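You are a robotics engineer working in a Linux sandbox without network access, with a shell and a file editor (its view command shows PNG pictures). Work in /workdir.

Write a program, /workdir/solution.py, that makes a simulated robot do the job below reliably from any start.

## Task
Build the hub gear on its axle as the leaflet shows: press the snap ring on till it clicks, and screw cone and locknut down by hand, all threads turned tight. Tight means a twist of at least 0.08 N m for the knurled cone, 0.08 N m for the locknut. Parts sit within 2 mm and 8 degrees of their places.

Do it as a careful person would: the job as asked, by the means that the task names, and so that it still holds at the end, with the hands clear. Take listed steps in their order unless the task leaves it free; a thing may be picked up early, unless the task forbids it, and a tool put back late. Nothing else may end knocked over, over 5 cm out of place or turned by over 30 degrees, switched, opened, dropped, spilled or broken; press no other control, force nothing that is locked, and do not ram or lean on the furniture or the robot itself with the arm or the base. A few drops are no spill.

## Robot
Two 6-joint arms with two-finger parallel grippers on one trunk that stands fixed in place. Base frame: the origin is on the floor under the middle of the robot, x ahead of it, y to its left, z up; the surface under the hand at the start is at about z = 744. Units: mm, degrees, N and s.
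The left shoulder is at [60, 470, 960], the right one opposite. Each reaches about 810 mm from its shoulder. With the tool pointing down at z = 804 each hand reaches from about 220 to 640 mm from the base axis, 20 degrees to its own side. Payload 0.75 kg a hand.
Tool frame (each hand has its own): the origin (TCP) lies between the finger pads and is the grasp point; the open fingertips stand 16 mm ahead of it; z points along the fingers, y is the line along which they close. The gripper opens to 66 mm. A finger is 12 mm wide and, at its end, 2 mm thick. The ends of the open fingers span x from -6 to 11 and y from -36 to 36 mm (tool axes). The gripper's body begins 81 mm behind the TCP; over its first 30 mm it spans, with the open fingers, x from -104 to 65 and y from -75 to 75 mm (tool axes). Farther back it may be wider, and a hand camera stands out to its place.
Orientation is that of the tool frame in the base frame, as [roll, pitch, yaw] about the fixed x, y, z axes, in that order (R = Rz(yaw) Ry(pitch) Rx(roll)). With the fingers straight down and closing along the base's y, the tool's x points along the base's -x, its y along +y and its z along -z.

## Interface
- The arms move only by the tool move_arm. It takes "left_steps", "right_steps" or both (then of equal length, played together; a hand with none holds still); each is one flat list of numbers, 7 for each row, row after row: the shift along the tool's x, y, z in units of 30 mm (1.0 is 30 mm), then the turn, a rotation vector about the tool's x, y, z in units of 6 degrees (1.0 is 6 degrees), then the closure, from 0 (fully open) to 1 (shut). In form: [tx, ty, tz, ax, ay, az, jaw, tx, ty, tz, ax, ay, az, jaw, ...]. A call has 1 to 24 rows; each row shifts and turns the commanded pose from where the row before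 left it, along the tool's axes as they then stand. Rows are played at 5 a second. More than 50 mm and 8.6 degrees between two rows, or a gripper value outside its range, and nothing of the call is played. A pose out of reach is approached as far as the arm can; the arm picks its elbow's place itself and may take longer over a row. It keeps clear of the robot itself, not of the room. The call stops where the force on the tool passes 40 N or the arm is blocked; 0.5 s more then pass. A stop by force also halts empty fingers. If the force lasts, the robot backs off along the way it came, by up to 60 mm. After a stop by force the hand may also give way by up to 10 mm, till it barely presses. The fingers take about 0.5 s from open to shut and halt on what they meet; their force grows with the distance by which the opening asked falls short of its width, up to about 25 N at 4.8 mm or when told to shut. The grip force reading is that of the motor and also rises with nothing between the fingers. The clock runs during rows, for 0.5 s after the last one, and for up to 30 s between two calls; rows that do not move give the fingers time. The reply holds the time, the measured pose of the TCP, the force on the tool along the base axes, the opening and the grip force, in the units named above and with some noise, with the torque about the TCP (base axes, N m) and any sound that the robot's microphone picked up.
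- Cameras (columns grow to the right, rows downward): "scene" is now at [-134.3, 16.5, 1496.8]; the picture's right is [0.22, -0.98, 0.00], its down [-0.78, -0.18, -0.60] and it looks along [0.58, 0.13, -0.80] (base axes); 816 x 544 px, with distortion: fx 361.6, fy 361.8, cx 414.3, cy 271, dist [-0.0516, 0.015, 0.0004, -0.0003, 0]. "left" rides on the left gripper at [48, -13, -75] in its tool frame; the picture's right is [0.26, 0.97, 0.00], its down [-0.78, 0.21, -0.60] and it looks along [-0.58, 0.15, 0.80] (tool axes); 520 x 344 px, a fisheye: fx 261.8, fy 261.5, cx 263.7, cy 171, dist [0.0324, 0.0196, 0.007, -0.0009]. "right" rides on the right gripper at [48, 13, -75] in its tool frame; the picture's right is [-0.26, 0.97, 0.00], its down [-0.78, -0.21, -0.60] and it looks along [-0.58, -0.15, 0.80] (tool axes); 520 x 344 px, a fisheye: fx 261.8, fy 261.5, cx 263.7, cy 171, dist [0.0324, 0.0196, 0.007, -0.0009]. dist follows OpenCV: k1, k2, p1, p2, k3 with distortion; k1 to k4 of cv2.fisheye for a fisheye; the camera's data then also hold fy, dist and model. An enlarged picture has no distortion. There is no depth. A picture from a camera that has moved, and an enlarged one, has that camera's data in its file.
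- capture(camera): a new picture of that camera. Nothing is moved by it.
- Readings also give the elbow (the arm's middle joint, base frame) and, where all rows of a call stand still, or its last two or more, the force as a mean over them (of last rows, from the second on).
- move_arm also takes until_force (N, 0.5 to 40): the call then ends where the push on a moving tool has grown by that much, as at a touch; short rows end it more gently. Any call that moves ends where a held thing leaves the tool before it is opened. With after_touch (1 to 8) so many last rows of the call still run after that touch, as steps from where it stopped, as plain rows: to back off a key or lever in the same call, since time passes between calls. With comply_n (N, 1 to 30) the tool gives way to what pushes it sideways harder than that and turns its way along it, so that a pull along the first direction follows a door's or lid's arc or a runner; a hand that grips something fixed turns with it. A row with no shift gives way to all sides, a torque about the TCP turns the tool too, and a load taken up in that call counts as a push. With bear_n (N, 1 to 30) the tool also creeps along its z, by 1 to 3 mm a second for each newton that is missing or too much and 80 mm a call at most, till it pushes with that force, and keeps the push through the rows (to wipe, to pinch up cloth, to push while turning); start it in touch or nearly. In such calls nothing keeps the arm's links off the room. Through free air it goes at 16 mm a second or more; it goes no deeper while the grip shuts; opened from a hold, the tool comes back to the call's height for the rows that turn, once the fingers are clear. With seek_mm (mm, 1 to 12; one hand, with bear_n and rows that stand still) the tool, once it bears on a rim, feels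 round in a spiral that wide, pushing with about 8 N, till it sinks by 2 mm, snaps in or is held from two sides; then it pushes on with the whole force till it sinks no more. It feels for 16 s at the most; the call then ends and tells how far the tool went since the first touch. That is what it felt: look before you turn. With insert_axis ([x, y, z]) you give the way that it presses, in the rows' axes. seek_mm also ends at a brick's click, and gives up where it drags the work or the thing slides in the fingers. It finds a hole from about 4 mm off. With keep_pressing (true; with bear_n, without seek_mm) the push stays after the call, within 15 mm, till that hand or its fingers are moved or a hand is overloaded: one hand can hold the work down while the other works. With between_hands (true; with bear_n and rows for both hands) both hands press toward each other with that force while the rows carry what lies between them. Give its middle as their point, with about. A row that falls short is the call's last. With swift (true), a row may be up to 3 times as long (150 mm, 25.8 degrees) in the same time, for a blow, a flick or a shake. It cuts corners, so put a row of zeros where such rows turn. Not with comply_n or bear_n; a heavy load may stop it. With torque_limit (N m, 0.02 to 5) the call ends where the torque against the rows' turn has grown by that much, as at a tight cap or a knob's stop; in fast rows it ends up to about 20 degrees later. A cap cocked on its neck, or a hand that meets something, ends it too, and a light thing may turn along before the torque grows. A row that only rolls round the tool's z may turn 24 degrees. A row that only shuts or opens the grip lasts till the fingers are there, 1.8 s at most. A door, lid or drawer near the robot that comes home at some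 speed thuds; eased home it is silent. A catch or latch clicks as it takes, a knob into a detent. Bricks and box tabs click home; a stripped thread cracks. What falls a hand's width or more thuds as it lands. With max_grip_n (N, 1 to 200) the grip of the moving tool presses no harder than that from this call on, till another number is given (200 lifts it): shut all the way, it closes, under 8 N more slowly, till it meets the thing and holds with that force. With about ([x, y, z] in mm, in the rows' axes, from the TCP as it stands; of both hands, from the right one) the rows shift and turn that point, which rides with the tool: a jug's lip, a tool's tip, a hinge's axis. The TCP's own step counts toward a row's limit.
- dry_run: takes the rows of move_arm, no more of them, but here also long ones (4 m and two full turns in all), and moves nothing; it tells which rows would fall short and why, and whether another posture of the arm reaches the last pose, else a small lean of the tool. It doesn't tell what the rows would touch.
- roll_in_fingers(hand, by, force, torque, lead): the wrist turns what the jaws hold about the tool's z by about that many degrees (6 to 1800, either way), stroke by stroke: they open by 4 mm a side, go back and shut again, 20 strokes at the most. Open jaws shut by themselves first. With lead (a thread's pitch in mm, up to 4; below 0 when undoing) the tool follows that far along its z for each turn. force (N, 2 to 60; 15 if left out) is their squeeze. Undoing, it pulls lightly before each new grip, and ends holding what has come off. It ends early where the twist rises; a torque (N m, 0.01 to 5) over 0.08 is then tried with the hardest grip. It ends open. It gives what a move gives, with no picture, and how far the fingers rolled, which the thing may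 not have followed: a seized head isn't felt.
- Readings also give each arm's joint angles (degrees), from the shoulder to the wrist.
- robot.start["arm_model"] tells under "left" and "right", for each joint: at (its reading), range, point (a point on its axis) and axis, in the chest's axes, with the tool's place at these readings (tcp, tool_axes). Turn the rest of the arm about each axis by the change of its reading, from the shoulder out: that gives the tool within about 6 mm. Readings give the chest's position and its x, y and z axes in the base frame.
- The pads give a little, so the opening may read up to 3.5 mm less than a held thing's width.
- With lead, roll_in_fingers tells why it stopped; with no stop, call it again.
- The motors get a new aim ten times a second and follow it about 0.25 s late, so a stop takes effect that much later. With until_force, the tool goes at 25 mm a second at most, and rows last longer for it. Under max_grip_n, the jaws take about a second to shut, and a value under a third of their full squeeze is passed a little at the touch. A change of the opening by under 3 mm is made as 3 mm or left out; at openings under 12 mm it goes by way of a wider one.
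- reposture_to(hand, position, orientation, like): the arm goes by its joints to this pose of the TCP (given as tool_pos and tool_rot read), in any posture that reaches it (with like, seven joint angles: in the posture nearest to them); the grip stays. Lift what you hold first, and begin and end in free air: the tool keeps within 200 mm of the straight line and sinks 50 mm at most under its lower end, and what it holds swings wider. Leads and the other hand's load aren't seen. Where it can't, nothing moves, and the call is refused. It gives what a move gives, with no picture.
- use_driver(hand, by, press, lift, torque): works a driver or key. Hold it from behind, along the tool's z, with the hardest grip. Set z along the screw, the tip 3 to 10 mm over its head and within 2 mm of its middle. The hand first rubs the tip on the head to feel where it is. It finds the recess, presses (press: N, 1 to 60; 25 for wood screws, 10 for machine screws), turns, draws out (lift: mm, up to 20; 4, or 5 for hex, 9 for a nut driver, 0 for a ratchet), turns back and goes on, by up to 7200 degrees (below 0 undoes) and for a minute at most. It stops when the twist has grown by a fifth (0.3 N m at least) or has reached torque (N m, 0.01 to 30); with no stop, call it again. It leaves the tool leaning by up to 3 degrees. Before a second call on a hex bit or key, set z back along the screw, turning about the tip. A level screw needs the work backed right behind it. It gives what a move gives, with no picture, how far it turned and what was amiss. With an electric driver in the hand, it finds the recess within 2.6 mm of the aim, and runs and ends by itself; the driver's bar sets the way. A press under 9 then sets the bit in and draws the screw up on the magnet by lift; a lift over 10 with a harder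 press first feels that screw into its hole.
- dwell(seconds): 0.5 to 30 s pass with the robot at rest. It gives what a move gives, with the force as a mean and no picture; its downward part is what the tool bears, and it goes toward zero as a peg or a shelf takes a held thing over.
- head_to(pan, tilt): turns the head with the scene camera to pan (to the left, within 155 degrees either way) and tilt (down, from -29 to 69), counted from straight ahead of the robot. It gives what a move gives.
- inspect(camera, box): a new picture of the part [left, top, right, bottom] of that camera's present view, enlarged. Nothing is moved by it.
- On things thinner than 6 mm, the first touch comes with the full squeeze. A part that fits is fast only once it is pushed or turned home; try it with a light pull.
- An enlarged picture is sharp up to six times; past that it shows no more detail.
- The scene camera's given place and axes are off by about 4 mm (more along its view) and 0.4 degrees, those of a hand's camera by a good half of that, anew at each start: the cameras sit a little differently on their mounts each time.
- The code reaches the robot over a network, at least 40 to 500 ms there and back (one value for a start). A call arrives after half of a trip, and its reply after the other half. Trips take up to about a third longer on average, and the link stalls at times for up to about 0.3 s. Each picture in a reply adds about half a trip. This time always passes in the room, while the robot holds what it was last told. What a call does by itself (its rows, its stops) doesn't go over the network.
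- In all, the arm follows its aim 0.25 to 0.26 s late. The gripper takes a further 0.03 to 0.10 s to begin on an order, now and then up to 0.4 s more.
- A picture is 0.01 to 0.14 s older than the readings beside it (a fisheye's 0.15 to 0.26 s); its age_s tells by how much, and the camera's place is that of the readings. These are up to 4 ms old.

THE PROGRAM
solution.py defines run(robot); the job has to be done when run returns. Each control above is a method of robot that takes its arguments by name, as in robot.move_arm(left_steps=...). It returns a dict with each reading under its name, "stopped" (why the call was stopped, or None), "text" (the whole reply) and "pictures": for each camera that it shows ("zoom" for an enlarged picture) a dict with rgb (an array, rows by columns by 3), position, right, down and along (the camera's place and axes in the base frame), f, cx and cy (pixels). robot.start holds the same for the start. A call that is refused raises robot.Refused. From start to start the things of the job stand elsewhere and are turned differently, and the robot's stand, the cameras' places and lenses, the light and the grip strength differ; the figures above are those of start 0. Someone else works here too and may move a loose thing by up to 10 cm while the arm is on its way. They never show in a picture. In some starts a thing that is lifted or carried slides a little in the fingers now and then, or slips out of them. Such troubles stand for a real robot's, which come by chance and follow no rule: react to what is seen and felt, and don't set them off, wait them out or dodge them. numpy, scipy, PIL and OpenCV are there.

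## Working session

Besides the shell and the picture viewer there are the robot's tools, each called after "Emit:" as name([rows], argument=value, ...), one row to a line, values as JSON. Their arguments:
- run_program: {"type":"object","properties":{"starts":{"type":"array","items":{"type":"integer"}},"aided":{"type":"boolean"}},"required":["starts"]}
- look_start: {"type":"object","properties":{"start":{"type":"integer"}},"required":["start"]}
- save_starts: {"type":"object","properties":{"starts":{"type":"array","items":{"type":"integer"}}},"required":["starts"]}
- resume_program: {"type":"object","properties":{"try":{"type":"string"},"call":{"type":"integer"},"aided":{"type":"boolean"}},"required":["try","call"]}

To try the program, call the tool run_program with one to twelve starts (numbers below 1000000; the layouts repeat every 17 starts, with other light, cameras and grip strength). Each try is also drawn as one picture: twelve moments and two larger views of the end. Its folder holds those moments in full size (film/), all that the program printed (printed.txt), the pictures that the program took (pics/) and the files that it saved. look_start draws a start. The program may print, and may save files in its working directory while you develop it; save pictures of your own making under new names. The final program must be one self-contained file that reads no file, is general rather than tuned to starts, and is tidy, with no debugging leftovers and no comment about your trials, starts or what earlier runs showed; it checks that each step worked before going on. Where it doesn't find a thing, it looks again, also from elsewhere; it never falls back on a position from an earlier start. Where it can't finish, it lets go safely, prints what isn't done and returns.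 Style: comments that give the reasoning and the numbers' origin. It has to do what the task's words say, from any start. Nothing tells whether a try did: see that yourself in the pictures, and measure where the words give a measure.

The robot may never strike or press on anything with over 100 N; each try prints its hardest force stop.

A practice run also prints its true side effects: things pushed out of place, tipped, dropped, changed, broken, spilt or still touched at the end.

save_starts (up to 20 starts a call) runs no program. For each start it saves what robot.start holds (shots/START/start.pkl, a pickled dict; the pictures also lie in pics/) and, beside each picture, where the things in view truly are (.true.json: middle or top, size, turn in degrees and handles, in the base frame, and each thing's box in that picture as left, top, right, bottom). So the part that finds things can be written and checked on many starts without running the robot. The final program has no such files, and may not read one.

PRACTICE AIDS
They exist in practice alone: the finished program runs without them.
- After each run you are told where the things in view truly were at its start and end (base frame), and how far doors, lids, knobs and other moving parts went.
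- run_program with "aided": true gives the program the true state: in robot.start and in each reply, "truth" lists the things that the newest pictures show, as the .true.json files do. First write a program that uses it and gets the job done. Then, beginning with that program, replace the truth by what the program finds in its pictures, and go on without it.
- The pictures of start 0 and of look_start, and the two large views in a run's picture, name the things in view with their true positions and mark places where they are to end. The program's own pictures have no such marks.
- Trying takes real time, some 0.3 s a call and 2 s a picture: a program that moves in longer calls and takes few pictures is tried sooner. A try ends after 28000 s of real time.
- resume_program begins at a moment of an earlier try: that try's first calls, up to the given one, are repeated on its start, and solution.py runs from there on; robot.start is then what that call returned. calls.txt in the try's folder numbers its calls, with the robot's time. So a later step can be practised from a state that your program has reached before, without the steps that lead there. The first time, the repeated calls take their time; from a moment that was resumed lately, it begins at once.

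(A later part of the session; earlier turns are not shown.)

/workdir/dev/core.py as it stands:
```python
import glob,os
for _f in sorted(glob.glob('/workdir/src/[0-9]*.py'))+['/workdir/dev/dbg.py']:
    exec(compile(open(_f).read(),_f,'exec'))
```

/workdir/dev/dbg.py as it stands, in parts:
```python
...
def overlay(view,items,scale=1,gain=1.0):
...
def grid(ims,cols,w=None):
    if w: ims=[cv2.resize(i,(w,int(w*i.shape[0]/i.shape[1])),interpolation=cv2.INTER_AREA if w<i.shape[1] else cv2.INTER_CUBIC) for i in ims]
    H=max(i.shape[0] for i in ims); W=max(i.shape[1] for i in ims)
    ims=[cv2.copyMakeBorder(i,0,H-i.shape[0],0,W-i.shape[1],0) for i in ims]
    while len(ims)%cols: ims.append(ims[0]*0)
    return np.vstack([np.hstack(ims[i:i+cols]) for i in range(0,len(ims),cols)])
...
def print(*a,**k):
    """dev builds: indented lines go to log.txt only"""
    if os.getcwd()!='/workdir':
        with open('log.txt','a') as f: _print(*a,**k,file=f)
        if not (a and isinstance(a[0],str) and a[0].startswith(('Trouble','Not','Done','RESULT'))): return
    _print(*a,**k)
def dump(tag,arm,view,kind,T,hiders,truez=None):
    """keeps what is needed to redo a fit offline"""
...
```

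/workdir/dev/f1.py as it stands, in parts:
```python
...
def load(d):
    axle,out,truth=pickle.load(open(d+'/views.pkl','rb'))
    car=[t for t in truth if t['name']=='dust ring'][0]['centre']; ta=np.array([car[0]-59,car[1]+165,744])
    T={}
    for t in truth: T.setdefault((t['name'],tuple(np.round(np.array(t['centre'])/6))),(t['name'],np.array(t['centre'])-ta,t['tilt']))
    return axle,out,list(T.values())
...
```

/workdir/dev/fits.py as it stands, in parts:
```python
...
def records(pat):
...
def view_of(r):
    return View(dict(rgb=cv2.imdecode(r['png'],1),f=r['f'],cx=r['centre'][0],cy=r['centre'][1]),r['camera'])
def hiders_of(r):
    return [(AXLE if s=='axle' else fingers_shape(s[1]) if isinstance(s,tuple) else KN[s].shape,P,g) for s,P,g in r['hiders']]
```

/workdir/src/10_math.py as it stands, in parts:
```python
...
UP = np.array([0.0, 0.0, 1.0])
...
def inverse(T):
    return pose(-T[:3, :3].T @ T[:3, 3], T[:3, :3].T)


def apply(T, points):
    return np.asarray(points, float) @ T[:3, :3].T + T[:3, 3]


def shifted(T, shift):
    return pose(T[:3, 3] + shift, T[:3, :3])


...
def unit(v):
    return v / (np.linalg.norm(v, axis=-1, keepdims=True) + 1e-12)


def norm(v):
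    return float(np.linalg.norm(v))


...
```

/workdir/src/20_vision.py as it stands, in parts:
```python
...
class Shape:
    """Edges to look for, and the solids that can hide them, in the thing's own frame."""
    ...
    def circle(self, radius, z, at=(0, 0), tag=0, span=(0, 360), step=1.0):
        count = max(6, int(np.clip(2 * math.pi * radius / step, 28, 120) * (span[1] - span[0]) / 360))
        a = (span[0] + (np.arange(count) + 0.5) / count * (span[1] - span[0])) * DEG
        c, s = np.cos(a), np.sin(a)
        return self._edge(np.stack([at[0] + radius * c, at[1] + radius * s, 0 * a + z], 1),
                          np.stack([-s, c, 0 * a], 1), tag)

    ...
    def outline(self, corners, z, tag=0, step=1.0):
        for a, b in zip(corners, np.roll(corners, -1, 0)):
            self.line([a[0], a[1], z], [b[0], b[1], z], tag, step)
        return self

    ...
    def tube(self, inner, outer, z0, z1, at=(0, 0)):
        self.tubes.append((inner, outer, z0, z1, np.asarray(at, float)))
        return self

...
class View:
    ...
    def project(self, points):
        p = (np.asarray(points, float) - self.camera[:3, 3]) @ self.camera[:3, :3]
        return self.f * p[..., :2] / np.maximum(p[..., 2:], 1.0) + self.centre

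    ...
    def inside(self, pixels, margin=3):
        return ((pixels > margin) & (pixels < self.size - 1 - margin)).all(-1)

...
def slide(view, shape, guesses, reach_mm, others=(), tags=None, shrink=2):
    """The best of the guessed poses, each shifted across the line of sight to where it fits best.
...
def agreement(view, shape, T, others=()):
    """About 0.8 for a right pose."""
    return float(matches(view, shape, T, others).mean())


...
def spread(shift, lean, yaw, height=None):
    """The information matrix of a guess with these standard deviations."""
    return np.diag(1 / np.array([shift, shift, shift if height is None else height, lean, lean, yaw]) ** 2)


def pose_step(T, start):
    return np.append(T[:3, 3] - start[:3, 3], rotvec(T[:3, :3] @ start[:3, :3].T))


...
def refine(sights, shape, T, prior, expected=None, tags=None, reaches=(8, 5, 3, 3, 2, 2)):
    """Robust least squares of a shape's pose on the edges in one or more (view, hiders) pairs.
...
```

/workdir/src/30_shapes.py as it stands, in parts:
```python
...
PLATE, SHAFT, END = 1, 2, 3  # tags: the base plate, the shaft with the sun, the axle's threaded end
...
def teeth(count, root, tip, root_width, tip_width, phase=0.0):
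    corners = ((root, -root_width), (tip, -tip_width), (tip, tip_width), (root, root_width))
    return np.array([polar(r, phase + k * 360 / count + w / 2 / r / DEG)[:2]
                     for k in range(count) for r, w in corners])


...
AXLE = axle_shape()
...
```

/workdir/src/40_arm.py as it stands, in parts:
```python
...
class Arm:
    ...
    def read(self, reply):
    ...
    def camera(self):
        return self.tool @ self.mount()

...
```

Emit:
run_program(starts=[33,37,31,34])

```text
start 33: the program ran to its end; ended at 308 s after 172 calls; force stops 0; side effects: none; picture: runs/048_start33/film.png
truly, at the start (base frame, mm): ball cage middle [335.0, 138.0, 753.0], turned -90.0 degrees; ball cage middle [335.0, 75.0, 753.0], turned -90.0 degrees; planet carrier middle [410.0, 88.0, 753.0], turned -90.0 degrees; planet gear middle [277.0, 33.0, 749.0], turned -98.0 degrees; planet pin middle [272.0, 98.0, 754.0], turned -90.0 degrees; planet gear middle [295.0, -133.0, 749.0], turned -113.0 degrees; planet gear middle [284.0, -78.0, 749.0], turned -91.0 degrees; gear ring middle [514.0, 140.0, 755.0], turned -89.0 degrees; pawl middle [470.0, 36.0, 750.0], turned 125.0 degrees; pawl middle [327.0, -104.0, 750.0], turned -108.0 degrees; bronze clutch middle [316.0, 14.0, 750.0], turned -96.0 degrees; ball ring middle [541.0, 7.0, 753.0], turned 117.0 degrees; sprocket driver middle [466.0, -111.0, 755.0], turned -82.0 degrees; dust ring middle [492.0, -195.0, 753.0], turned -90.0 degrees; three-lug sprocket middle [538.0, -100.0, 755.0], turned -90.0 degrees; snap ring middle [335.0, -190.0, 755.0], turned -90.0 degrees
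truly, at the end (base frame, mm): ball cage middle [335.0, 138.0, 753.0], turned -90.0 degrees; ball cage middle [335.0, 75.0, 753.0], turned -90.0 degrees; planet carrier middle [410.0, 88.0, 753.0], turned -90.0 degrees; planet pin middle [496.0, 78.0, 754.0], turned 73.0 degrees; planet gear middle [277.0, 33.0, 749.0], turned -98.0 degrees; planet pin middle [272.0, 98.0, 754.0], turned -90.0 degrees; planet gear middle [295.0, -133.0, 749.0], turned -113.0 degrees; planet pin middle [468.0, 73.0, 754.0], turned 134.0 degrees; planet gear middle [284.0, -78.0, 749.0], turned -91.0 degrees; gear ring middle [514.0, 140.0, 755.0], turned -89.0 degrees; pawl middle [470.0, 36.0, 750.0], turned 125.0 degrees; pawl middle [327.0, -104.0, 750.0], turned -108.0 degrees; bronze clutch middle [316.0, 14.0, 750.0], turned -96.0 degrees; ball ring middle [541.0, 7.0, 753.0], turned 117.0 degrees; sprocket driver middle [466.0, -111.0, 755.0], turned -82.0 degrees; dust ring middle [492.0, -195.0, 753.0], turned -90.0 degrees
Done

start 37: the program ran to its end; ended at 207 s after 126 calls; force stops 0; side effects: none; picture: runs/048_start37/film.png
truly, at the start (base frame, mm): ball cage middle [435.0, 38.0, 753.0], turned -90.0 degrees; ball cage middle [435.0, -25.0, 753.0], turned -90.0 degrees; planet carrier middle [510.0, -12.0, 753.0], turned -90.0 degrees; planet pin middle [527.0, 37.0, 754.0], turned 54.0 degrees; planet gear middle [381.0, -60.0, 749.0], turned -104.0 degrees; planet gear middle [405.0, -120.0, 749.0], turned -87.0 degrees; planet gear middle [377.0, -186.0, 751.0], turned -97.0 degrees; gear ring middle [617.0, 31.0, 755.0], turned -104.0 degrees; pawl middle [559.0, -74.0, 750.0], turned -154.0 degrees; pawl middle [384.0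, -280.0, 750.0], turned 45.0 degrees; bronze clutch middle [450.0, -74.0, 750.0], turned -101.0 degrees; ball ring middle [638.0, -114.0, 753.0], turned -115.0 degrees; sprocket driver middle [511.0, -221.0, 755.0], turned -54.0 degrees; dust ring middle [592.0, -295.0, 753.0], turned -90.0 degrees; three-lug sprocket middle [638.0, -200.0, 755.0], turned -90.0 degrees; snap ring middle [435.0, -290.0, 755.0], turned -90.0 degrees
truly, at the end (base frame, mm): ball cage middle [435.0, 38.0, 753.0], turned -90.0 degrees; ball cage middle [435.0, -25.0, 753.0], turned -90.0 degrees; planet carrier middle [510.0, -12.0, 753.0], turned -90.0 degrees; planet pin middle [527.0, 37.0, 754.0], turned 54.0 degrees; planet gear middle [381.0, -60.0, 749.0], turned -104.0 degrees; planet pin middle [602.0, -27.0, 754.0], turned 53.0 degrees; planet gear middle [405.0, -120.0, 749.0], turned -87.0 degrees; planet pin middle [513.0, -278.0, 754.0], turned 53.0 degrees; planet gear middle [377.0, -186.0, 751.0], turned -97.0 degrees; gear ring middle [617.0, 31.0, 755.0], turned -104.0 degrees; pawl middle [559.0, -74.0, 750.0], turned -154.0 degrees; pawl middle [384.0, -280.0, 750.0], turned 45.0 degrees; bronze clutch middle [450.0, -74.0, 750.0], turned -101.0 degrees; ball ring middle [638.0, -114.0, 753.0], turned -115.0 degrees; sprocket driver middle [511.0, -221.0, 755.0], turned -54.0 degrees; dust ring middle [592.0, -295.0, 753.0], turned -90.0 degrees
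Done

start 31: the program ran to its end; ended at 248 s after 150 calls; force stops 0; side effects: none; picture: runs/048_start31/film.png
truly, at the start (base frame, mm): ball cage middle [335.0, 238.0, 753.0], turned -90.0 degrees; ball cage middle [335.0, 175.0, 753.0], turned -90.0 degrees; planet carrier middle [410.0, 188.0, 753.0], turned -90.0 degrees; planet pin middle [335.0, 207.0, 754.0], turned 7.0 degrees; planet gear middle [288.0, 105.0, 749.0], turned -102.0 degrees; planet pin middle [281.0, 165.0, 754.0], turned 8.0 degrees; planet gear middle [301.0, 38.0, 749.0], turned -88.0 degrees; planet pin middle [426.0, 132.0, 754.0], turned 100.0 degrees; planet gear middle [288.0, -5.0, 749.0], turned -104.0 degrees; gear ring middle [506.0, 215.0, 755.0], turned -100.0 degrees; pawl middle [453.0, 130.0, 750.0], turned -54.0 degrees; pawl middle [465.0, -48.0, 750.0], turned 172.0 degrees; bronze clutch middle [344.0, 130.0, 750.0], turned -86.0 degrees; ball ring middle [524.0, 110.0, 753.0], turned -30.0 degrees; sprocket driver middle [429.0, 2.0, 755.0], turned -91.0 degrees; dust ring middle [492.0, -95.0, 753.0], turned -90.0 degrees
truly, at the end (base frame, mm): ball cage middle [335.0, 238.0, 753.0], turned -90.0 degrees; ball cage middle [335.0, 175.0, 753.0], turned -90.0 degrees; planet carrier middle [410.0, 188.0, 753.0], turned -90.0 degrees; planet pin middle [335.0, 207.0, 754.0], turned 7.0 degrees; planet gear middle [288.0, 105.0, 749.0], turned -102.0 degrees; planet pin middle [281.0, 165.0, 754.0], turned 8.0 degrees; planet gear middle [301.0, 38.0, 749.0], turned -88.0 degrees; planet pin middle [426.0, 132.0, 754.0], turned 100.0 degrees; planet gear middle [288.0, -5.0, 749.0], turned -104.0 degrees; gear ring middle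 [506.0, 215.0, 755.0], turned -100.0 degrees; pawl middle [453.0, 130.0, 750.0], turned -54.0 degrees; pawl middle [465.0, -48.0, 750.0], turned 172.0 degrees; bronze clutch middle [344.0, 130.0, 750.0], turned -86.0 degrees; ball ring middle [524.0, 110.0, 753.0], turned -30.0 degrees; sprocket driver middle [429.0, 2.0, 755.0], turned -91.0 degrees; dust ring middle [492.0, -95.0, 753.0], turned -90.0 degrees
Done

start 34: the program ran to its end; ended at 286 s after 170 calls; force stops 0; side effects: none; picture: runs/048_start34/film.png
truly, at the start (base frame, mm): ball cage middle [253.0, 239.0, 747.0], turned -91.0 degrees; ball cage middle [238.0, 179.0, 747.0], turned -112.0 degrees; planet carrier middle [360.0, 188.0, 753.0], turned -90.0 degrees; planet pin middle [277.0, -48.0, 754.0], turned -105.0 degrees; planet gear middle [222.0, 102.0, 753.0], turned -90.0 degrees; planet pin middle [360.0, -78.0, 754.0], turned -37.0 degrees; planet gear middle [238.0, 68.0, 749.0], turned -84.0 degrees; planet pin middle [361.0, 133.0, 754.0], turned 157.0 degrees; planet gear middle [236.0, -52.0, 749.0], turned -104.0 degrees; gear ring middle [452.0, 230.0, 755.0], turned -98.0 degrees; pawl middle [327.0, 36.0, 750.0], turned 143.0 degrees; pawl middle [331.0, -77.0, 750.0], turned -73.0 degrees; bronze clutch middle [286.0, 95.0, 752.0], turned -105.0 degrees; ball ring middle [477.0, 80.0, 753.0], turned -89.0 degrees; sprocket driver middle [369.0, -22.0, 755.0], turned -86.0 degrees; dust ring middle [442.0, -95.0, 753.0], turned -90.0 degrees
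truly, at the end (base frame, mm): ball cage middle [253.0, 239.0, 747.0], turned -91.0 degrees; ball cage middle [238.0, 179.0, 747.0], turned -112.0 degrees; planet carrier middle [360.0, 188.0, 753.0], turned -90.0 degrees; planet pin middle [277.0, -48.0, 754.0], turned -105.0 degrees; planet gear middle [222.0, 102.0, 753.0], turned -90.0 degrees; planet pin middle [360.0, -78.0, 754.0], turned -37.0 degrees; planet gear middle [238.0, 68.0, 749.0], turned -84.0 degrees; planet pin middle [361.0, 133.0, 754.0], turned 157.0 degrees; planet gear middle [236.0, -52.0, 749.0], turned -104.0 degrees; gear ring middle [452.0, 230.0, 755.0], turned -98.0 degrees; pawl middle [327.0, 36.0, 750.0], turned 143.0 degrees; pawl middle [331.0, -77.0, 750.0], turned -73.0 degrees; bronze clutch middle [286.0, 95.0, 752.0], turned -105.0 degrees; ball ring middle [477.0, 80.0, 753.0], turned -89.0 degrees; sprocket driver middle [369.0, -22.0, 755.0], turned -86.0 degrees; dust ring middle [442.0, -95.0, 753.0], turned -90.0 degrees
Done
```

```bash
cd /workdir && cat > dev/s2.py <<'E'
exec(open('/workdir/dev/fits.py').read())
out=[];ims=[]
for r in records('048_*'):
    v=view_of(r); h=hiders_of(r); A=r['T']
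    # plate only
    T=slide(v,AXLE,[shifted(A,d*UP) for d in (-2,0,2)],4,h,tags=[PLATE],shrink=2)
    fp=refine([(v,h)],AXLE,T,spread(3,0.3,0.5,2),A,tags=[PLATE],reaches=(6,4,3,2,2))
    # top only
    top=Shape().circle(4.07,0,step=0.3); A2=shifted(A,116*UP)
    ok=v.inside(v.project(A2[:3,3]),20)
    ft=None
    if ok:
        line=unit(A2[:3,3]-v.camera[:3,3])
        T=slide(v,top,[shifted(A2,d*line) for d in (-3,-2,-1,0,1,2,3)],4,h,shrink=3)
        ft=refine([(v,h)],top,T,spread(3,0.1,1,3),A2,reaches=(6,4,3,2,2))
    print(r['run'][-2:],r['side'],r['tag'][1:4],'plate',f'{fp.share:.2f}',pose_step(fp.T,A),'top',*( (f'{ft.share:.2f}',pose_step(ft.T,A2)[:3],apply(inverse(fp.T),ft.T[:3,3]),round(norm(A2[:3,3]-v.camera[:3,3]))) if ft else ()))
    out.append((r,fp.T,ft.T if ft else None))
    if len(ims)<12 and r['n']%2==0: ims.append(overlay(v,[(AXLE,fp.T,h)]+([(top,ft.T,h)] if ft else [])))
cv2.imwrite('m0.jpg',grid(ims,4,480))
for r,_,_ in out: r.pop('K')
pickle.dump(out,open('dev/s2.pkl','wb'))
E
python3 dev/s2.py | cut -c1-200 | head -70
```

```text
31 left (0, 14, 82) plate 0.88 [ 0.37 -0.48  0.06 -0.21 -0.16  0.04] top 0.93 [-0.16 -0.01  0.84] [ -0.21   0.05 116.77] 80
31 left (0, 0, 120) plate 0.84 [ 0.16 -0.2   0.71  0.03  0.03  0.01] top 0.78 [-0.5   0.07  2.06] [ -0.73   0.33 117.35] 106
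31 left (0, 26, 140) plate 0.86 [ 0.27 -0.48  0.64 -0.15 -0.03  0.08] top 0.93 [ 0.47 -0.42  0.65] [  0.26  -0.24 116.02] 118
31 left (50, 14, 82) plate 0.90 [ 0.28 -0.32  0.56 -0.01  0.12  0.01] top 0.98 [0.65 0.04 0.51] [  0.12   0.33 115.94] 79
31 left (50, 0, 120) plate 0.81 [-0.26  0.14  1.39 -0.14  0.37 -0.03] top 0.88 [0.4  0.6  0.32] [ -0.09   0.17 114.93] 108
31 left (50, 26, 140) plate 0.92 [-0.16 -0.34  1.02 -0.06  0.28 -0.03] top 0.76 [-0.68 -0.    1.99] [ -1.09   0.21 116.97] 121
31 left (100, 14, 82) plate 0.86 [-0.56 -0.18  1.06 -0.38  0.46 -0.04] top 0.73 [-0.8  -0.39  2.02] [ -1.17  -0.98 116.94] 74
31 left (100, 0, 120) plate 0.91 [-0.22  0.18  0.88 -0.3   0.01 -0.06] top 0.92 [0.08 0.62 0.93] [  0.29  -0.17 116.05] 106
31 left (100, 26, 140) plate 0.90 [-0.22  0.04  0.49 -0.16  0.16 -0.07] top 0.70 [-1.21  0.11  4.06] [ -1.31  -0.27 119.57] 124
31 left (150, 14, 82) plate 0.85 [-0.56 -0.11  0.54 -0.36  0.15 -0.09] top 0.85 [-0.16 -0.59  3.49] [  0.1   -1.22 118.95] 69
31 left (150, 0, 120) plate 0.91 [-0.43  0.21  0.77 -0.3   0.   -0.04] top 0.98 [-0.37  0.85  0.99] [  0.05   0.03 116.23] 105
31 left (150, 26, 140) plate 0.94 [-0.39 -0.15  1.1  -0.49  0.17 -0.12] top 1.00 [-0.35  0.65 -0.32] [ -0.31  -0.17 114.58] 127
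31 left (-50, 14, 82) plate 0.85 [ 0.18 -1.19 -0.29 -0.11 -0.46  0.13] top 0.99 [-0.53 -0.46  1.  ] [  0.24   0.52 117.3 ] 80
31 left (-50, 0, 120) plate 0.86 [-0.2  -0.26  1.33  0.13 -0.02 -0.06] top 0.94 [-0.42 -0.6  -0.18] [ -0.18  -0.09 114.5 ] 105
31 left (-50, 26, 140) plate 0.83 [-0.03 -0.78  1.41 -0.04 -0.05  0.07] top 1.00 [-0.08 -1.06  0.52] [  0.06  -0.37 115.12] 119
31 left (-100, 14, 82) plate 0.81 [-0.59 -0.63  0.51 -0.2  -0.22 -0.03] top 0.93 [-0.84  0.78  1.42] [  0.19   1.01 116.92] 77
31 left (-100, 0, 120) plate 0.88 [-0.19 -0.26  1.52  0.03 -0.31 -0.13] top 1.00 [-0.95 -0.09  0.27] [ -0.15   0.23 114.75] 108
31 left (-100, 26, 140) plate 0.85 [-0.26 -0.78  1.32 -0.11 -0.11 -0.02] top 1.00 [-0.67 -0.28  1.09] [ -0.19   0.27 115.77] 122
31 left (-150, 14, 82) plate 0.86 [-0.42 -0.22  0.73  0.08 -0.32 -0.2 ] top 0.87 [-0.44  0.79  1.49] [  0.64   1.17 116.76] 71
31 left (-150, 0, 120) plate 0.88 [-0.59 -0.27  0.62 -0.33 -0.22 -0.02] top 0.75 [0.67 0.41 3.6 ] [  1.7   -0.01 118.98] 106
31 left (-150, 26, 140) plate 0.85 [-0.4  -0.34  1.01  0.   -0.23 -0.09] top 1.00 [-0.9  -0.07 -0.61] [ -0.04   0.27 114.38] 126
31 right (0, 26, 140) plate 0.90 [-0.07  0.73  0.89  0.07  0.02  0.02] top 1.00 [0.05 0.42 0.98] [  0.09  -0.17 116.1 ] 119
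31 right (50, 26, 140) plate 0.88 [-0.35  0.25  1.4  -0.04 -0.09  0.05] top 0.96 [-0.46  0.33  0.9 ] [  0.07   0.01 115.5 ] 117
31 right (100, 26, 140) plate 0.85 [-0.69  0.7   0.6   0.17 -0.16 -0.06] top 1.00 [-1.03 -0.02  1.08] [ -0.03  -0.37 116.48] 123
31 right (150, 26, 140) plate 0.91 [-0.66  0.16  0.85  0.11 -0.18  0.07] top 0.71 [-0.34 -1.28  4.89] [  0.7   -1.22 120.04] 121
31 right (-50, 26, 140) plate 0.90 [0.23 0.12 1.13 0.15 0.21 0.12] top 0.93 [ 0.34 -0.21  1.14] [ -0.31  -0.04 116.01] 120
31 right (-100, 26, 140) plate 0.87 [ 0.52  0.23 -0.56  0.33 -0.09  0.11] top 1.00 [ 0.43 -0.59  0.11] [  0.09  -0.16 116.67] 124
31 right (-150, 26, 140) plate 0.93 [-0.14 -0.1   0.86  0.5   0.12  0.06] top 1.00 [-0.22 -0.91  0.38] [ -0.31   0.2  115.52] 124
33 left (0, 14, 82) plate 0.82 [ 0.21 -0.73 -0.34 -0.2  -0.01  0.06] top 0.81 [-0.5   0.11  0.65] [ -0.7    0.42 116.99] 78
33 left (0, 26, 140) plate 0.79 [ 0.62 -0.36  0.36 -0.1   0.12  0.04] top 0.91 [0.35 0.1  0.8 ] [ -0.51   0.24 116.44] 115
33 left (50, 14, 82) plate 0.90 [ 0.31  0.11  0.2  -0.07  0.22 -0.01] top 0.86 [0.48 0.4  0.37] [ -0.28   0.15 116.17] 76
33 left (50, 26, 140) plate 0.90 [ 0.24  0.23  0.93 -0.04  0.27 -0.06] top 0.77 [0.21 0.46 1.12] [ -0.57   0.13 116.19] 121
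33 left (100, 14, 82) plate 0.87 [-0.53  0.12  0.56 -0.42  0.59 -0.13] top 0.91 [ 0.53  1.12 -0.57] [ -0.13   0.15 114.87] 72
33 left (100, 26, 140) plate 0.83 [-0.03  0.39  0.25 -0.28  0.39 -0.13] top 0.68 [-0.58  0.77  3.11] [ -1.36  -0.23 118.86] 123
33 left (150, 14, 82) plate 0.88 [-0.8   0.08  0.32 -0.79  0.25 -0.1 ] top 0.74 [-0.29  0.7   1.11] [  0.01  -0.99 116.79] 69
33 left (150, 26, 140) plate 0.93 [-0.33  0.01  0.77 -0.63  0.32 -0.17] top 1.00 [-0.11  1.08 -0.13] [ -0.41  -0.2  115.1 ] 126
33 left (-50, 14, 82) plate 0.85 [-0.55 -0.54  0.52 -0.14 -0.18  0.01] top 0.98 [-1.02  0.81  1.08] [ -0.13   1.07 116.57] 80
33 left (-50, 26, 140) plate 0.80 [ 0.33 -0.28  1.16 -0.08 -0.16  0.06] top 0.89 [-0.23  0.05  0.83] [ -0.24   0.16 115.67] 118
33 left (-100, 14, 82) plate 0.84 [-0.83 -0.61  0.1  -0.22 -0.14  0.02] top 0.88 [-1.19  0.85  0.48] [ -0.08   1.01 116.39] 75
33 left (-100, 26, 140) plate 0.80 [-0.11 -0.72  0.72 -0.28 -0.14 -0.05] top 1.00 [-0.56  0.88  1.34] [ -0.18   1.04 116.63] 119
33 left (-150, 14, 82) plate 0.87 [-0.98 -0.11  0.35 -0.25 -0.17 -0.07] top 0.73 [-0.02  1.41  2.12] [  1.29   1.02 117.77] 69
33 left (-150, 26, 140) plate 0.86 [-0.66 -0.53  0.98 -0.17 -0.22 -0.07] top 1.00 [-1.    0.58  0.02] [  0.09   0.77 115.04] 119
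33 right (0, 14, 82) plate 0.85 [ 0.08  0.56 -0.16  0.09  0.   -0.09] top 0.87 [-0.01  0.08  0.35] [ -0.09  -0.29 116.51] 76
33 right (0, 0, 120) plate 0.82 [ 0.13  0.77 -0.29  0.12 -0.13 -0.1 ] top 0.76 [-0.85 -0.09  1.96] [ -0.71  -0.63 118.25] 103
33 right (0, 26, 140) plate 0.87 [-0.05  0.9   0.6   0.18  0.05 -0.  ] top 0.98 [0.1  0.48 0.71] [  0.06  -0.06 116.1 ] 115
33 right (50, 14, 82) plate 0.90 [-0.87  0.63  0.29 -0.05 -0.1  -0.02] top 0.84 [-1.04  0.1   0.28] [  0.04  -0.62 115.99] 78
33 right (50, 0, 120) plate 0.90 [-0.54  0.56  0.55 -0.04 -0.09  0.02] top 0.94 [-0.79  0.33  0.52] [ -0.05  -0.32 115.97] 104
33 right (50, 26, 140) plate 0.83 [-0.58  0.69  0.84  0.02  0.    0.01] top 0.91 [-0.53  0.66  0.31] [  0.05   0.01 115.48] 117
33 right (100, 14, 82) plate 0.89 [-0.88  0.57  0.1   0.09 -0.14  0.01] top 0.74 [-1.19 -0.22  0.08] [ -0.03  -0.6  115.98] 74
33 right (100, 0, 120) plate 0.79 [-0.97  0.58  0.47  0.12 -0.18  0.04] top 1.00 [-1.28  0.    0.56] [  0.07  -0.33 116.09] 105
33 right (100, 26, 140) plate 0.81 [-0.72  1.32  0.16  0.38  0.22  0.04] top 1.00 [-0.71 -0.08  1.46] [ -0.42  -0.62 117.3 ] 120
33 right (150, 14, 82) plate 0.85 [-1.02 -0.2   0.55  0.2  -0.33  0.06] top 0.61 [-0.18 -1.13  1.92] [  1.52  -0.5  117.37] 70
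33 right (150, 0, 120) plate 0.89 [-1.02  0.03  0.23  0.25 -0.25  0.06] top 0.80 [-0.87 -0.73  0.89] [  0.66  -0.24 116.66] 103
33 right (150, 26, 140) plate 0.89 [-0.79  0.38  0.97  0.   -0.18  0.04] top 0.69 [-0.51 -1.33  4.45] [  0.69  -1.7  119.48] 122
33 right (-50, 14, 82) plate 0.89 [ 0.05  0.21 -0.08  0.14  0.19  0.01] top 0.92 [ 0.59 -0.2  -0.19] [  0.16  -0.12 115.9 ] 76
33 right (-50, 0, 120) plate 0.81 [-0.03 -0.01  0.27  0.11  0.2  -0.04] top 0.96 [ 0.21 -0.36  0.14] [ -0.16  -0.13 115.87] 104
33 right (-50, 26, 140) plate 0.86 [-0.14  0.24  0.93  0.18  0.32  0.02] top 0.73 [-0.54 -0.34  1.88] [ -1.07  -0.23 116.94] 117
33 right (-100, 14, 82) plate 0.85 [ 0.29 -0.67 -0.82 -0.05 -0.07  0.06] top 0.80 [-0.14 -0.81  0.7 ] [ -0.3   -0.25 117.52] 70
33 right (-100, 0, 120) plate 0.74 [-0.32 -0.3   0.24  0.34  0.12  0.09] top 0.90 [-0.02 -0.97 -0.04] [  0.06   0.01 115.72] 103
33 right (-100, 26, 140) plate 0.82 [-0.13  0.08  1.08  0.35  0.37  0.12] top 0.63 [-1.72 -0.16  4.5 ] [ -2.36   0.45 119.4 ] 120
33 right (-150, 14, 82) plate 0.89 [-0.59 -0.25  0.52  0.62  0.05 -0.01] top 1.00 [-0.62 -1.24 -0.14] [ -0.15   0.26 115.35] 65
33 right (-150, 0, 120) plate 0.78 [-0.55 -0.15  0.36  0.44  0.03  0.13] top 1.00 [-0.85 -1.29 -0.47] [ -0.35  -0.26 115.18] 103
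33 right (-150, 26, 140) plate 0.96 [-0.74  0.21  0.64  0.59  0.2   0.08] top 1.00 [-0.61 -0.61  0.11] [ -0.28   0.36 115.47] 121
34 left (0, 14, 82) plate 0.88 [ 0.49 -0.65  0.04 -0.16 -0.16  0.07] top 0.91 [-0.05 -0.16  0.95] [ -0.21   0.15 116.91] 77
34 left (0, 0, 120) plate 0.90 [-0.06 -0.28  1.44  0.12  0.34 -0.02] top 0.83 [-0.4  -0.16  1.93] [ -1.03   0.36 116.49] 104
34 left (0, 26, 140) plate 0.87 [ 0.01 -0.48  0.59 -0.12 -0.03  0.03] top 0.98 [ 0.15 -0.46  0.69] [  0.19  -0.22 116.1 ] 115
34 left (50, 14, 82) plate 0.90 [ 0.35 -0.2   0.79 -0.1   0.09  0.01] top 0.89 [0.38 0.2  0.7 ] [ -0.15   0.19 115.91] 77
34 left (50, 0, 120) plate 0.87 [ 0.28 -0.3   0.7  -0.14  0.14  0.06] top 1.00 [0.26 0.12 0.47] [ -0.31   0.13 115.77] 101
34 left (50, 26, 140) plate 0.94 [ 0.04 -0.13  1.16 -0.14  0.15 -0.09] top 0.85 [-0.36  0.34  1.49] [ -0.7    0.19 116.33] 117
34 left (100, 14, 82) plate 0.90 [ 0.22  0.02  1.41 -0.32  0.24 -0.01] top 0.93 [0.18 0.8  0.68] [ -0.52   0.14 115.28] 71
```

View /workdir/m0.jpg

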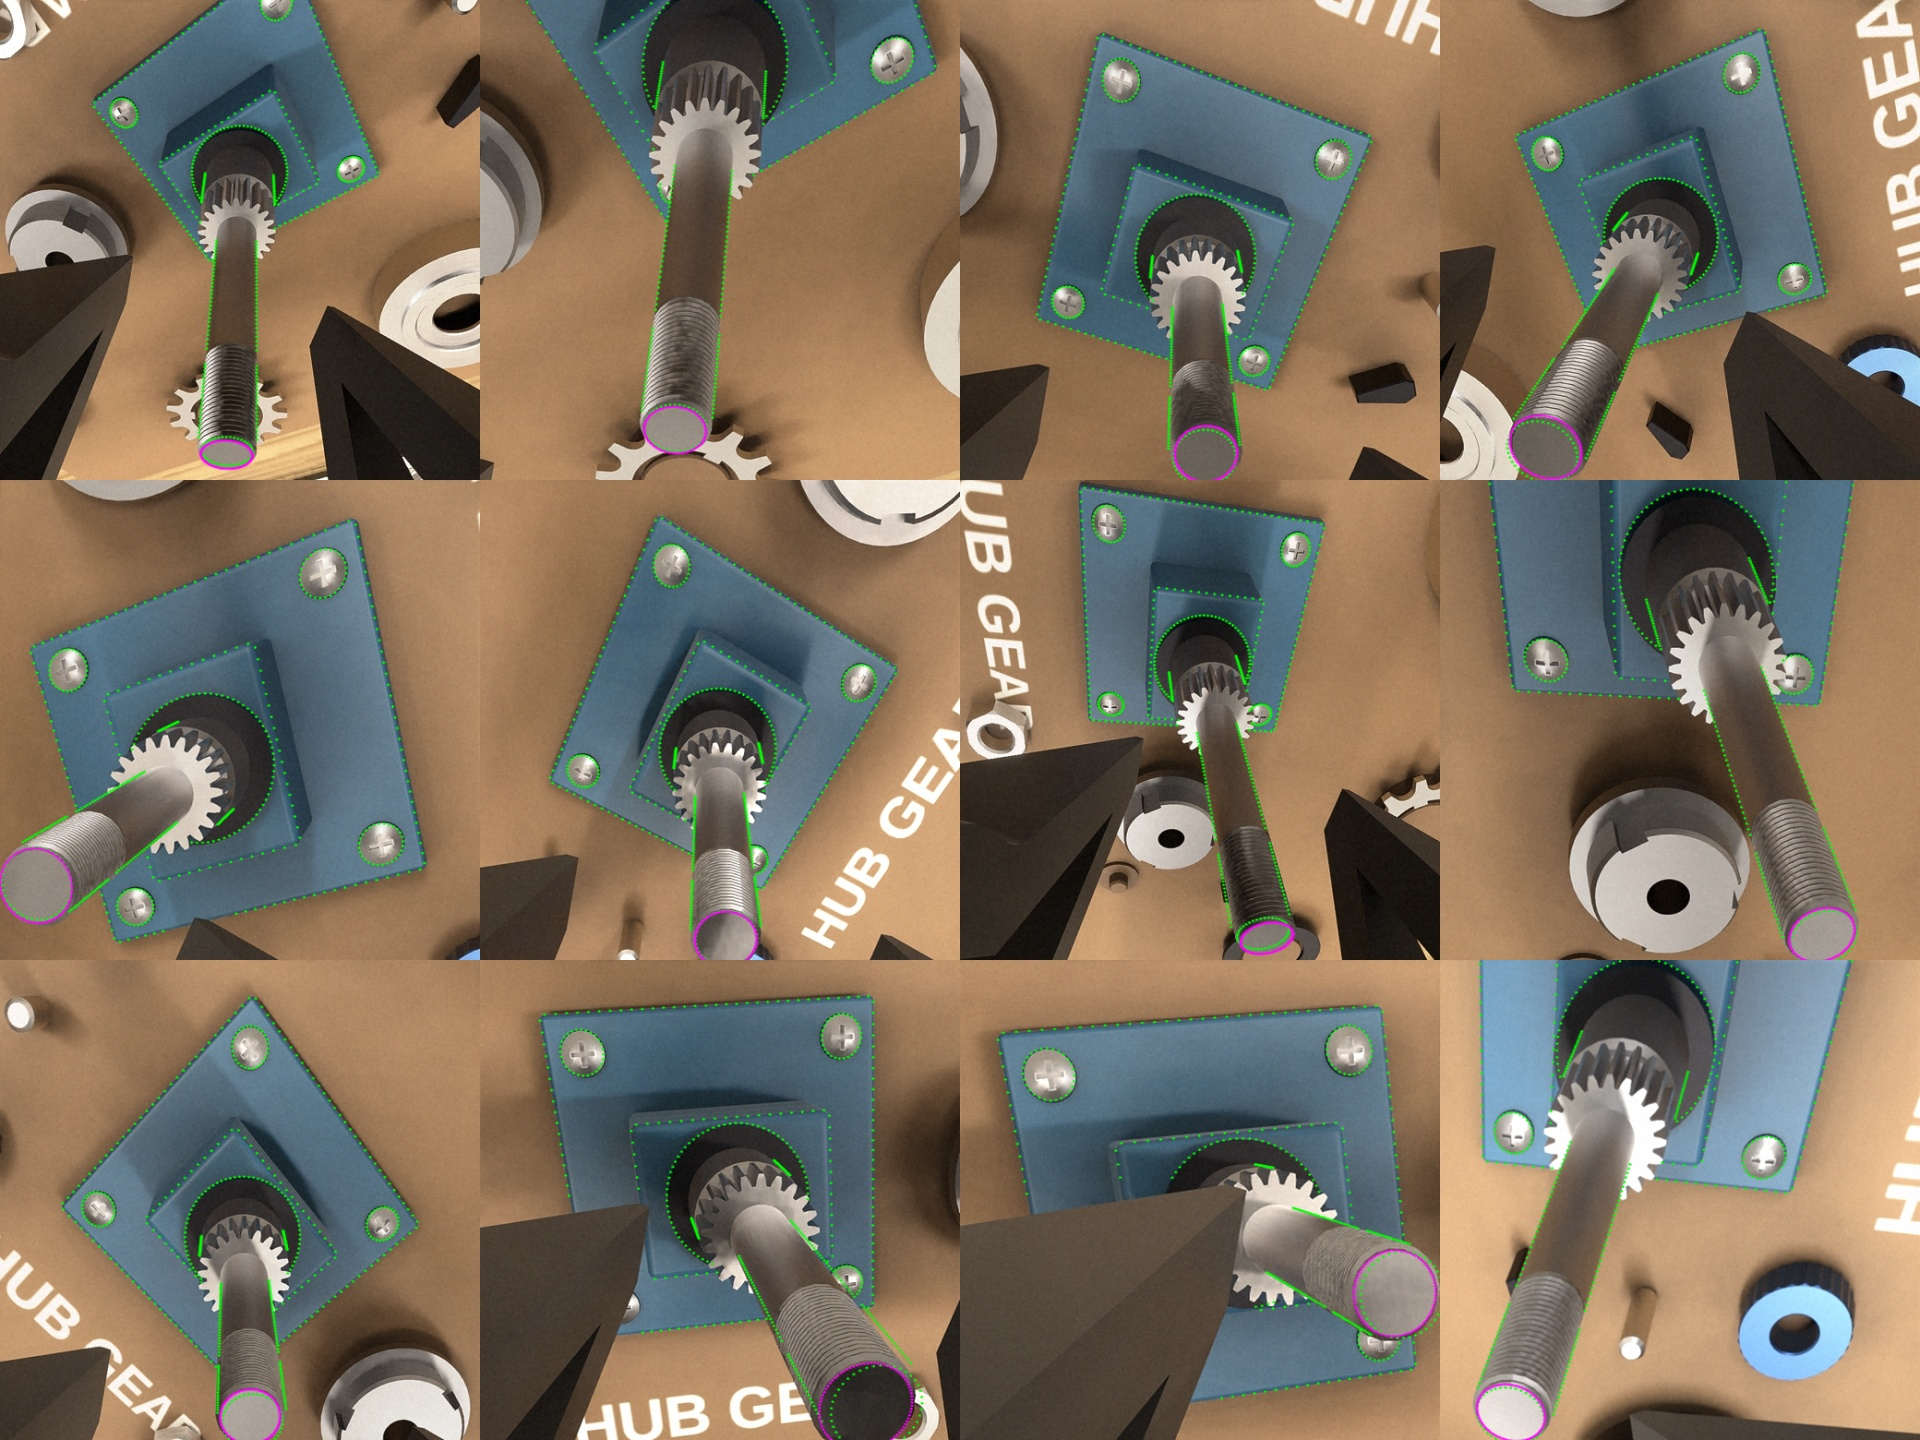

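```bash
cd /workdir && cat dev/ba.py | head -70
```

```text
from core import *
def bundle(model,P,items,free,reaches=(6,4,3,2,2,1.5,1.5),prior=None,psig=2.0,verbose=True):
    """items: dicts with view,T (object pose), optional others, prior, expected, group-free."""
    P=dict(P); P0=dict(P)
    for reach in reaches:
        S=model(P); Sd=[model(dict(P,**{k:P[k]+1e-3})) for k in free]
        H=np.eye(len(free))/psig**2; g=-np.array([P[k]-P0[k] for k in free])/psig**2; keep=[]
        for it in items:
            T=it['T']; Js=[];offs=[];sts=[]
            for v,oth in it['sights']:
                eye=apply(inverse(T),v.camera[:3,3]); p,t,tag=S.edges(eye)
                m=~S.hides(p,eye,-0.08); pw=apply(T,p); tw=t@T[:3,:3].T
                for o,pl,gr in oth: m&=~o.hides(apply(inverse(pl),pw),apply(inverse(pl),v.camera[:3,3]),gr)
                px,n=v.normals(pw,tw); m&=v.inside(px)
                if m.sum()<5: continue
                off,st=nearest_edges(v,px[m],n[m],reach)
                rate=np.stack([((v.project(pw[m]+0.01*e)-px[m])*n[m]).sum(1)/0.01 for e in np.eye(3)],1)
                Jp=np.hstack([rate,np.cross(pw[m]-T[:3,3],rate)*DEG]); Jq=[]
                for s in Sd:
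                    p2=s.edges(eye)[0]
                    Jq.append(((v.project(apply(T,p2[m]))-px[m])*n[m]).sum(1)/1e-3 if len(p2)==len(p) else np.zeros(m.sum()))
                Js.append(np.hstack([Jp,np.array(Jq).T])); offs.append(off); sts.append(st)
            if not Js: continue
            J=np.vstack(Js); off=np.concatenate(offs); st=np.concatenate(sts)
            w=st**2/(st**2+6)*np.clip(1-(off/(reach*1.0))**2,0,1)**2/1.0
            A=J.T@(J*w[:,None]); b=J.T@(w*off); pr=it.get('prior',spread(20,5,5) if prior is None else prior)
            A[:6,:6]+=pr; b[:6]-=pr@pose_step(T,it.setdefault('expected',T))
            Ai=np.linalg.inv(A[:6,:6]); H+=A[6:,6:]-A[6:,:6]@Ai@A[:6,6:]; g+=b[6:]-A[6:,:6]@Ai@b[:6]; keep.append((it,Ai,A[:6,6:],b[:6]))
            it['share']=float(((np.abs(off)<1)&(st>1.5)).mean())
        d=np.linalg.solve(H,g)
        for k,x in zip(free,d): P[k]+=x
        for it,Ai,B,b in keep: it['T']=stepped(it['T'],Ai@(b-B@d))
    sd=np.sqrt(np.diag(np.linalg.inv(H)))
    if verbose: print(', '.join('%s=%.2f(%.2f)'%(k,P[k],s) for k,s in zip(free,sd)),'share %.2f'%np.mean([i.get('share',0) for i in items]))
    return P
def rect(a,b): return np.array([[a,b],[-a,b],[-a,-b],[a,-b]],float)
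def gear_outline(n,root,tip,wroot,wtip,phase):
    out=[]
    for k in range(n):
        a=phase+k*360/n
        for r,w in ((root,-wroot),(tip,-wtip),(tip,wtip),(root,wroot)): out.append(polar(r,a+w/2/r/DEG)[:2])
    return np.array(out)
```

```bash
cd /workdir && cat > dev/s3.py <<'E'
exec(open('/workdir/dev/fits.py').read())
src=open('/workdir/dev/ba.py').read().replace('from core import *',''); exec(src)
data=pickle.load(open('dev/s2.pkl','rb'))
items=[]
for r,Tp,Tt in data[::2]:
    v=view_of(r); h=hiders_of(r)
    T=refine([(v,h)],AXLE,Tp,spread(2,0.5,0.5,2),r['T'],reaches=(12,10,8,6,4,3,2,2)).T
    items.append(dict(sights=[(v,h)],T=T,expected=r['T'],prior=spread(2,0.6,0.6,2),r=r))
# sun phase / count
for n in (20,21,22):
    sc=[]
    for ph in np.arange(0,360/n,1.0):
        s=Shape().outline(teeth(n,7.45,8.54,1.66,1.3,ph),54.4,step=0.6).tube(0,4.69,44,115)
        sc.append(np.mean([agreement(it['sights'][0][0],s,it['T'],it['sights'][0][1]) for it in items[::4]]))
    print(n,np.round(sc,2))
pickle.dump([(it['T']) for it in items],open('dev/s3.pkl','wb'))
v=items[5]['sights'][0][0]; c=v.project(apply(items[5]['T'],[0,0,50])).astype(int)
ims=[]
for k in (3,5,9,12,20,31):
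    v=items[k]['sights'][0][0]; c=v.project(apply(items[k]['T'],[0,0,47])).astype(int)
    im=overlay(v,[(AXLE,items[k]['T'])],scale=3); c=c*3; x0=max(c[0]-300,0); y0=max(c[1]-300,0); ims.append(im[y0:y0+600,x0:x0+600])
cv2.imwrite('m0.jpg',grid(ims,3))
E
python3 dev/s3.py
```

```text
20 [0.05 0.05 0.06 0.07 0.09 0.09 0.08 0.08 0.08 0.07 0.07 0.07 0.07 0.07 0.07 0.06 0.06 0.06]
21 [-0.11 -0.07 -0.01  0.04  0.06  0.05  0.02 -0.04 -0.1  -0.1   0.02  0.22  0.36  0.4   0.34  0.17 -0.02 -0.11]
22 [0.07 0.07 0.08 0.09 0.09 0.09 0.08 0.07 0.07 0.07 0.07 0.06 0.06 0.05 0.05 0.06 0.07]
```

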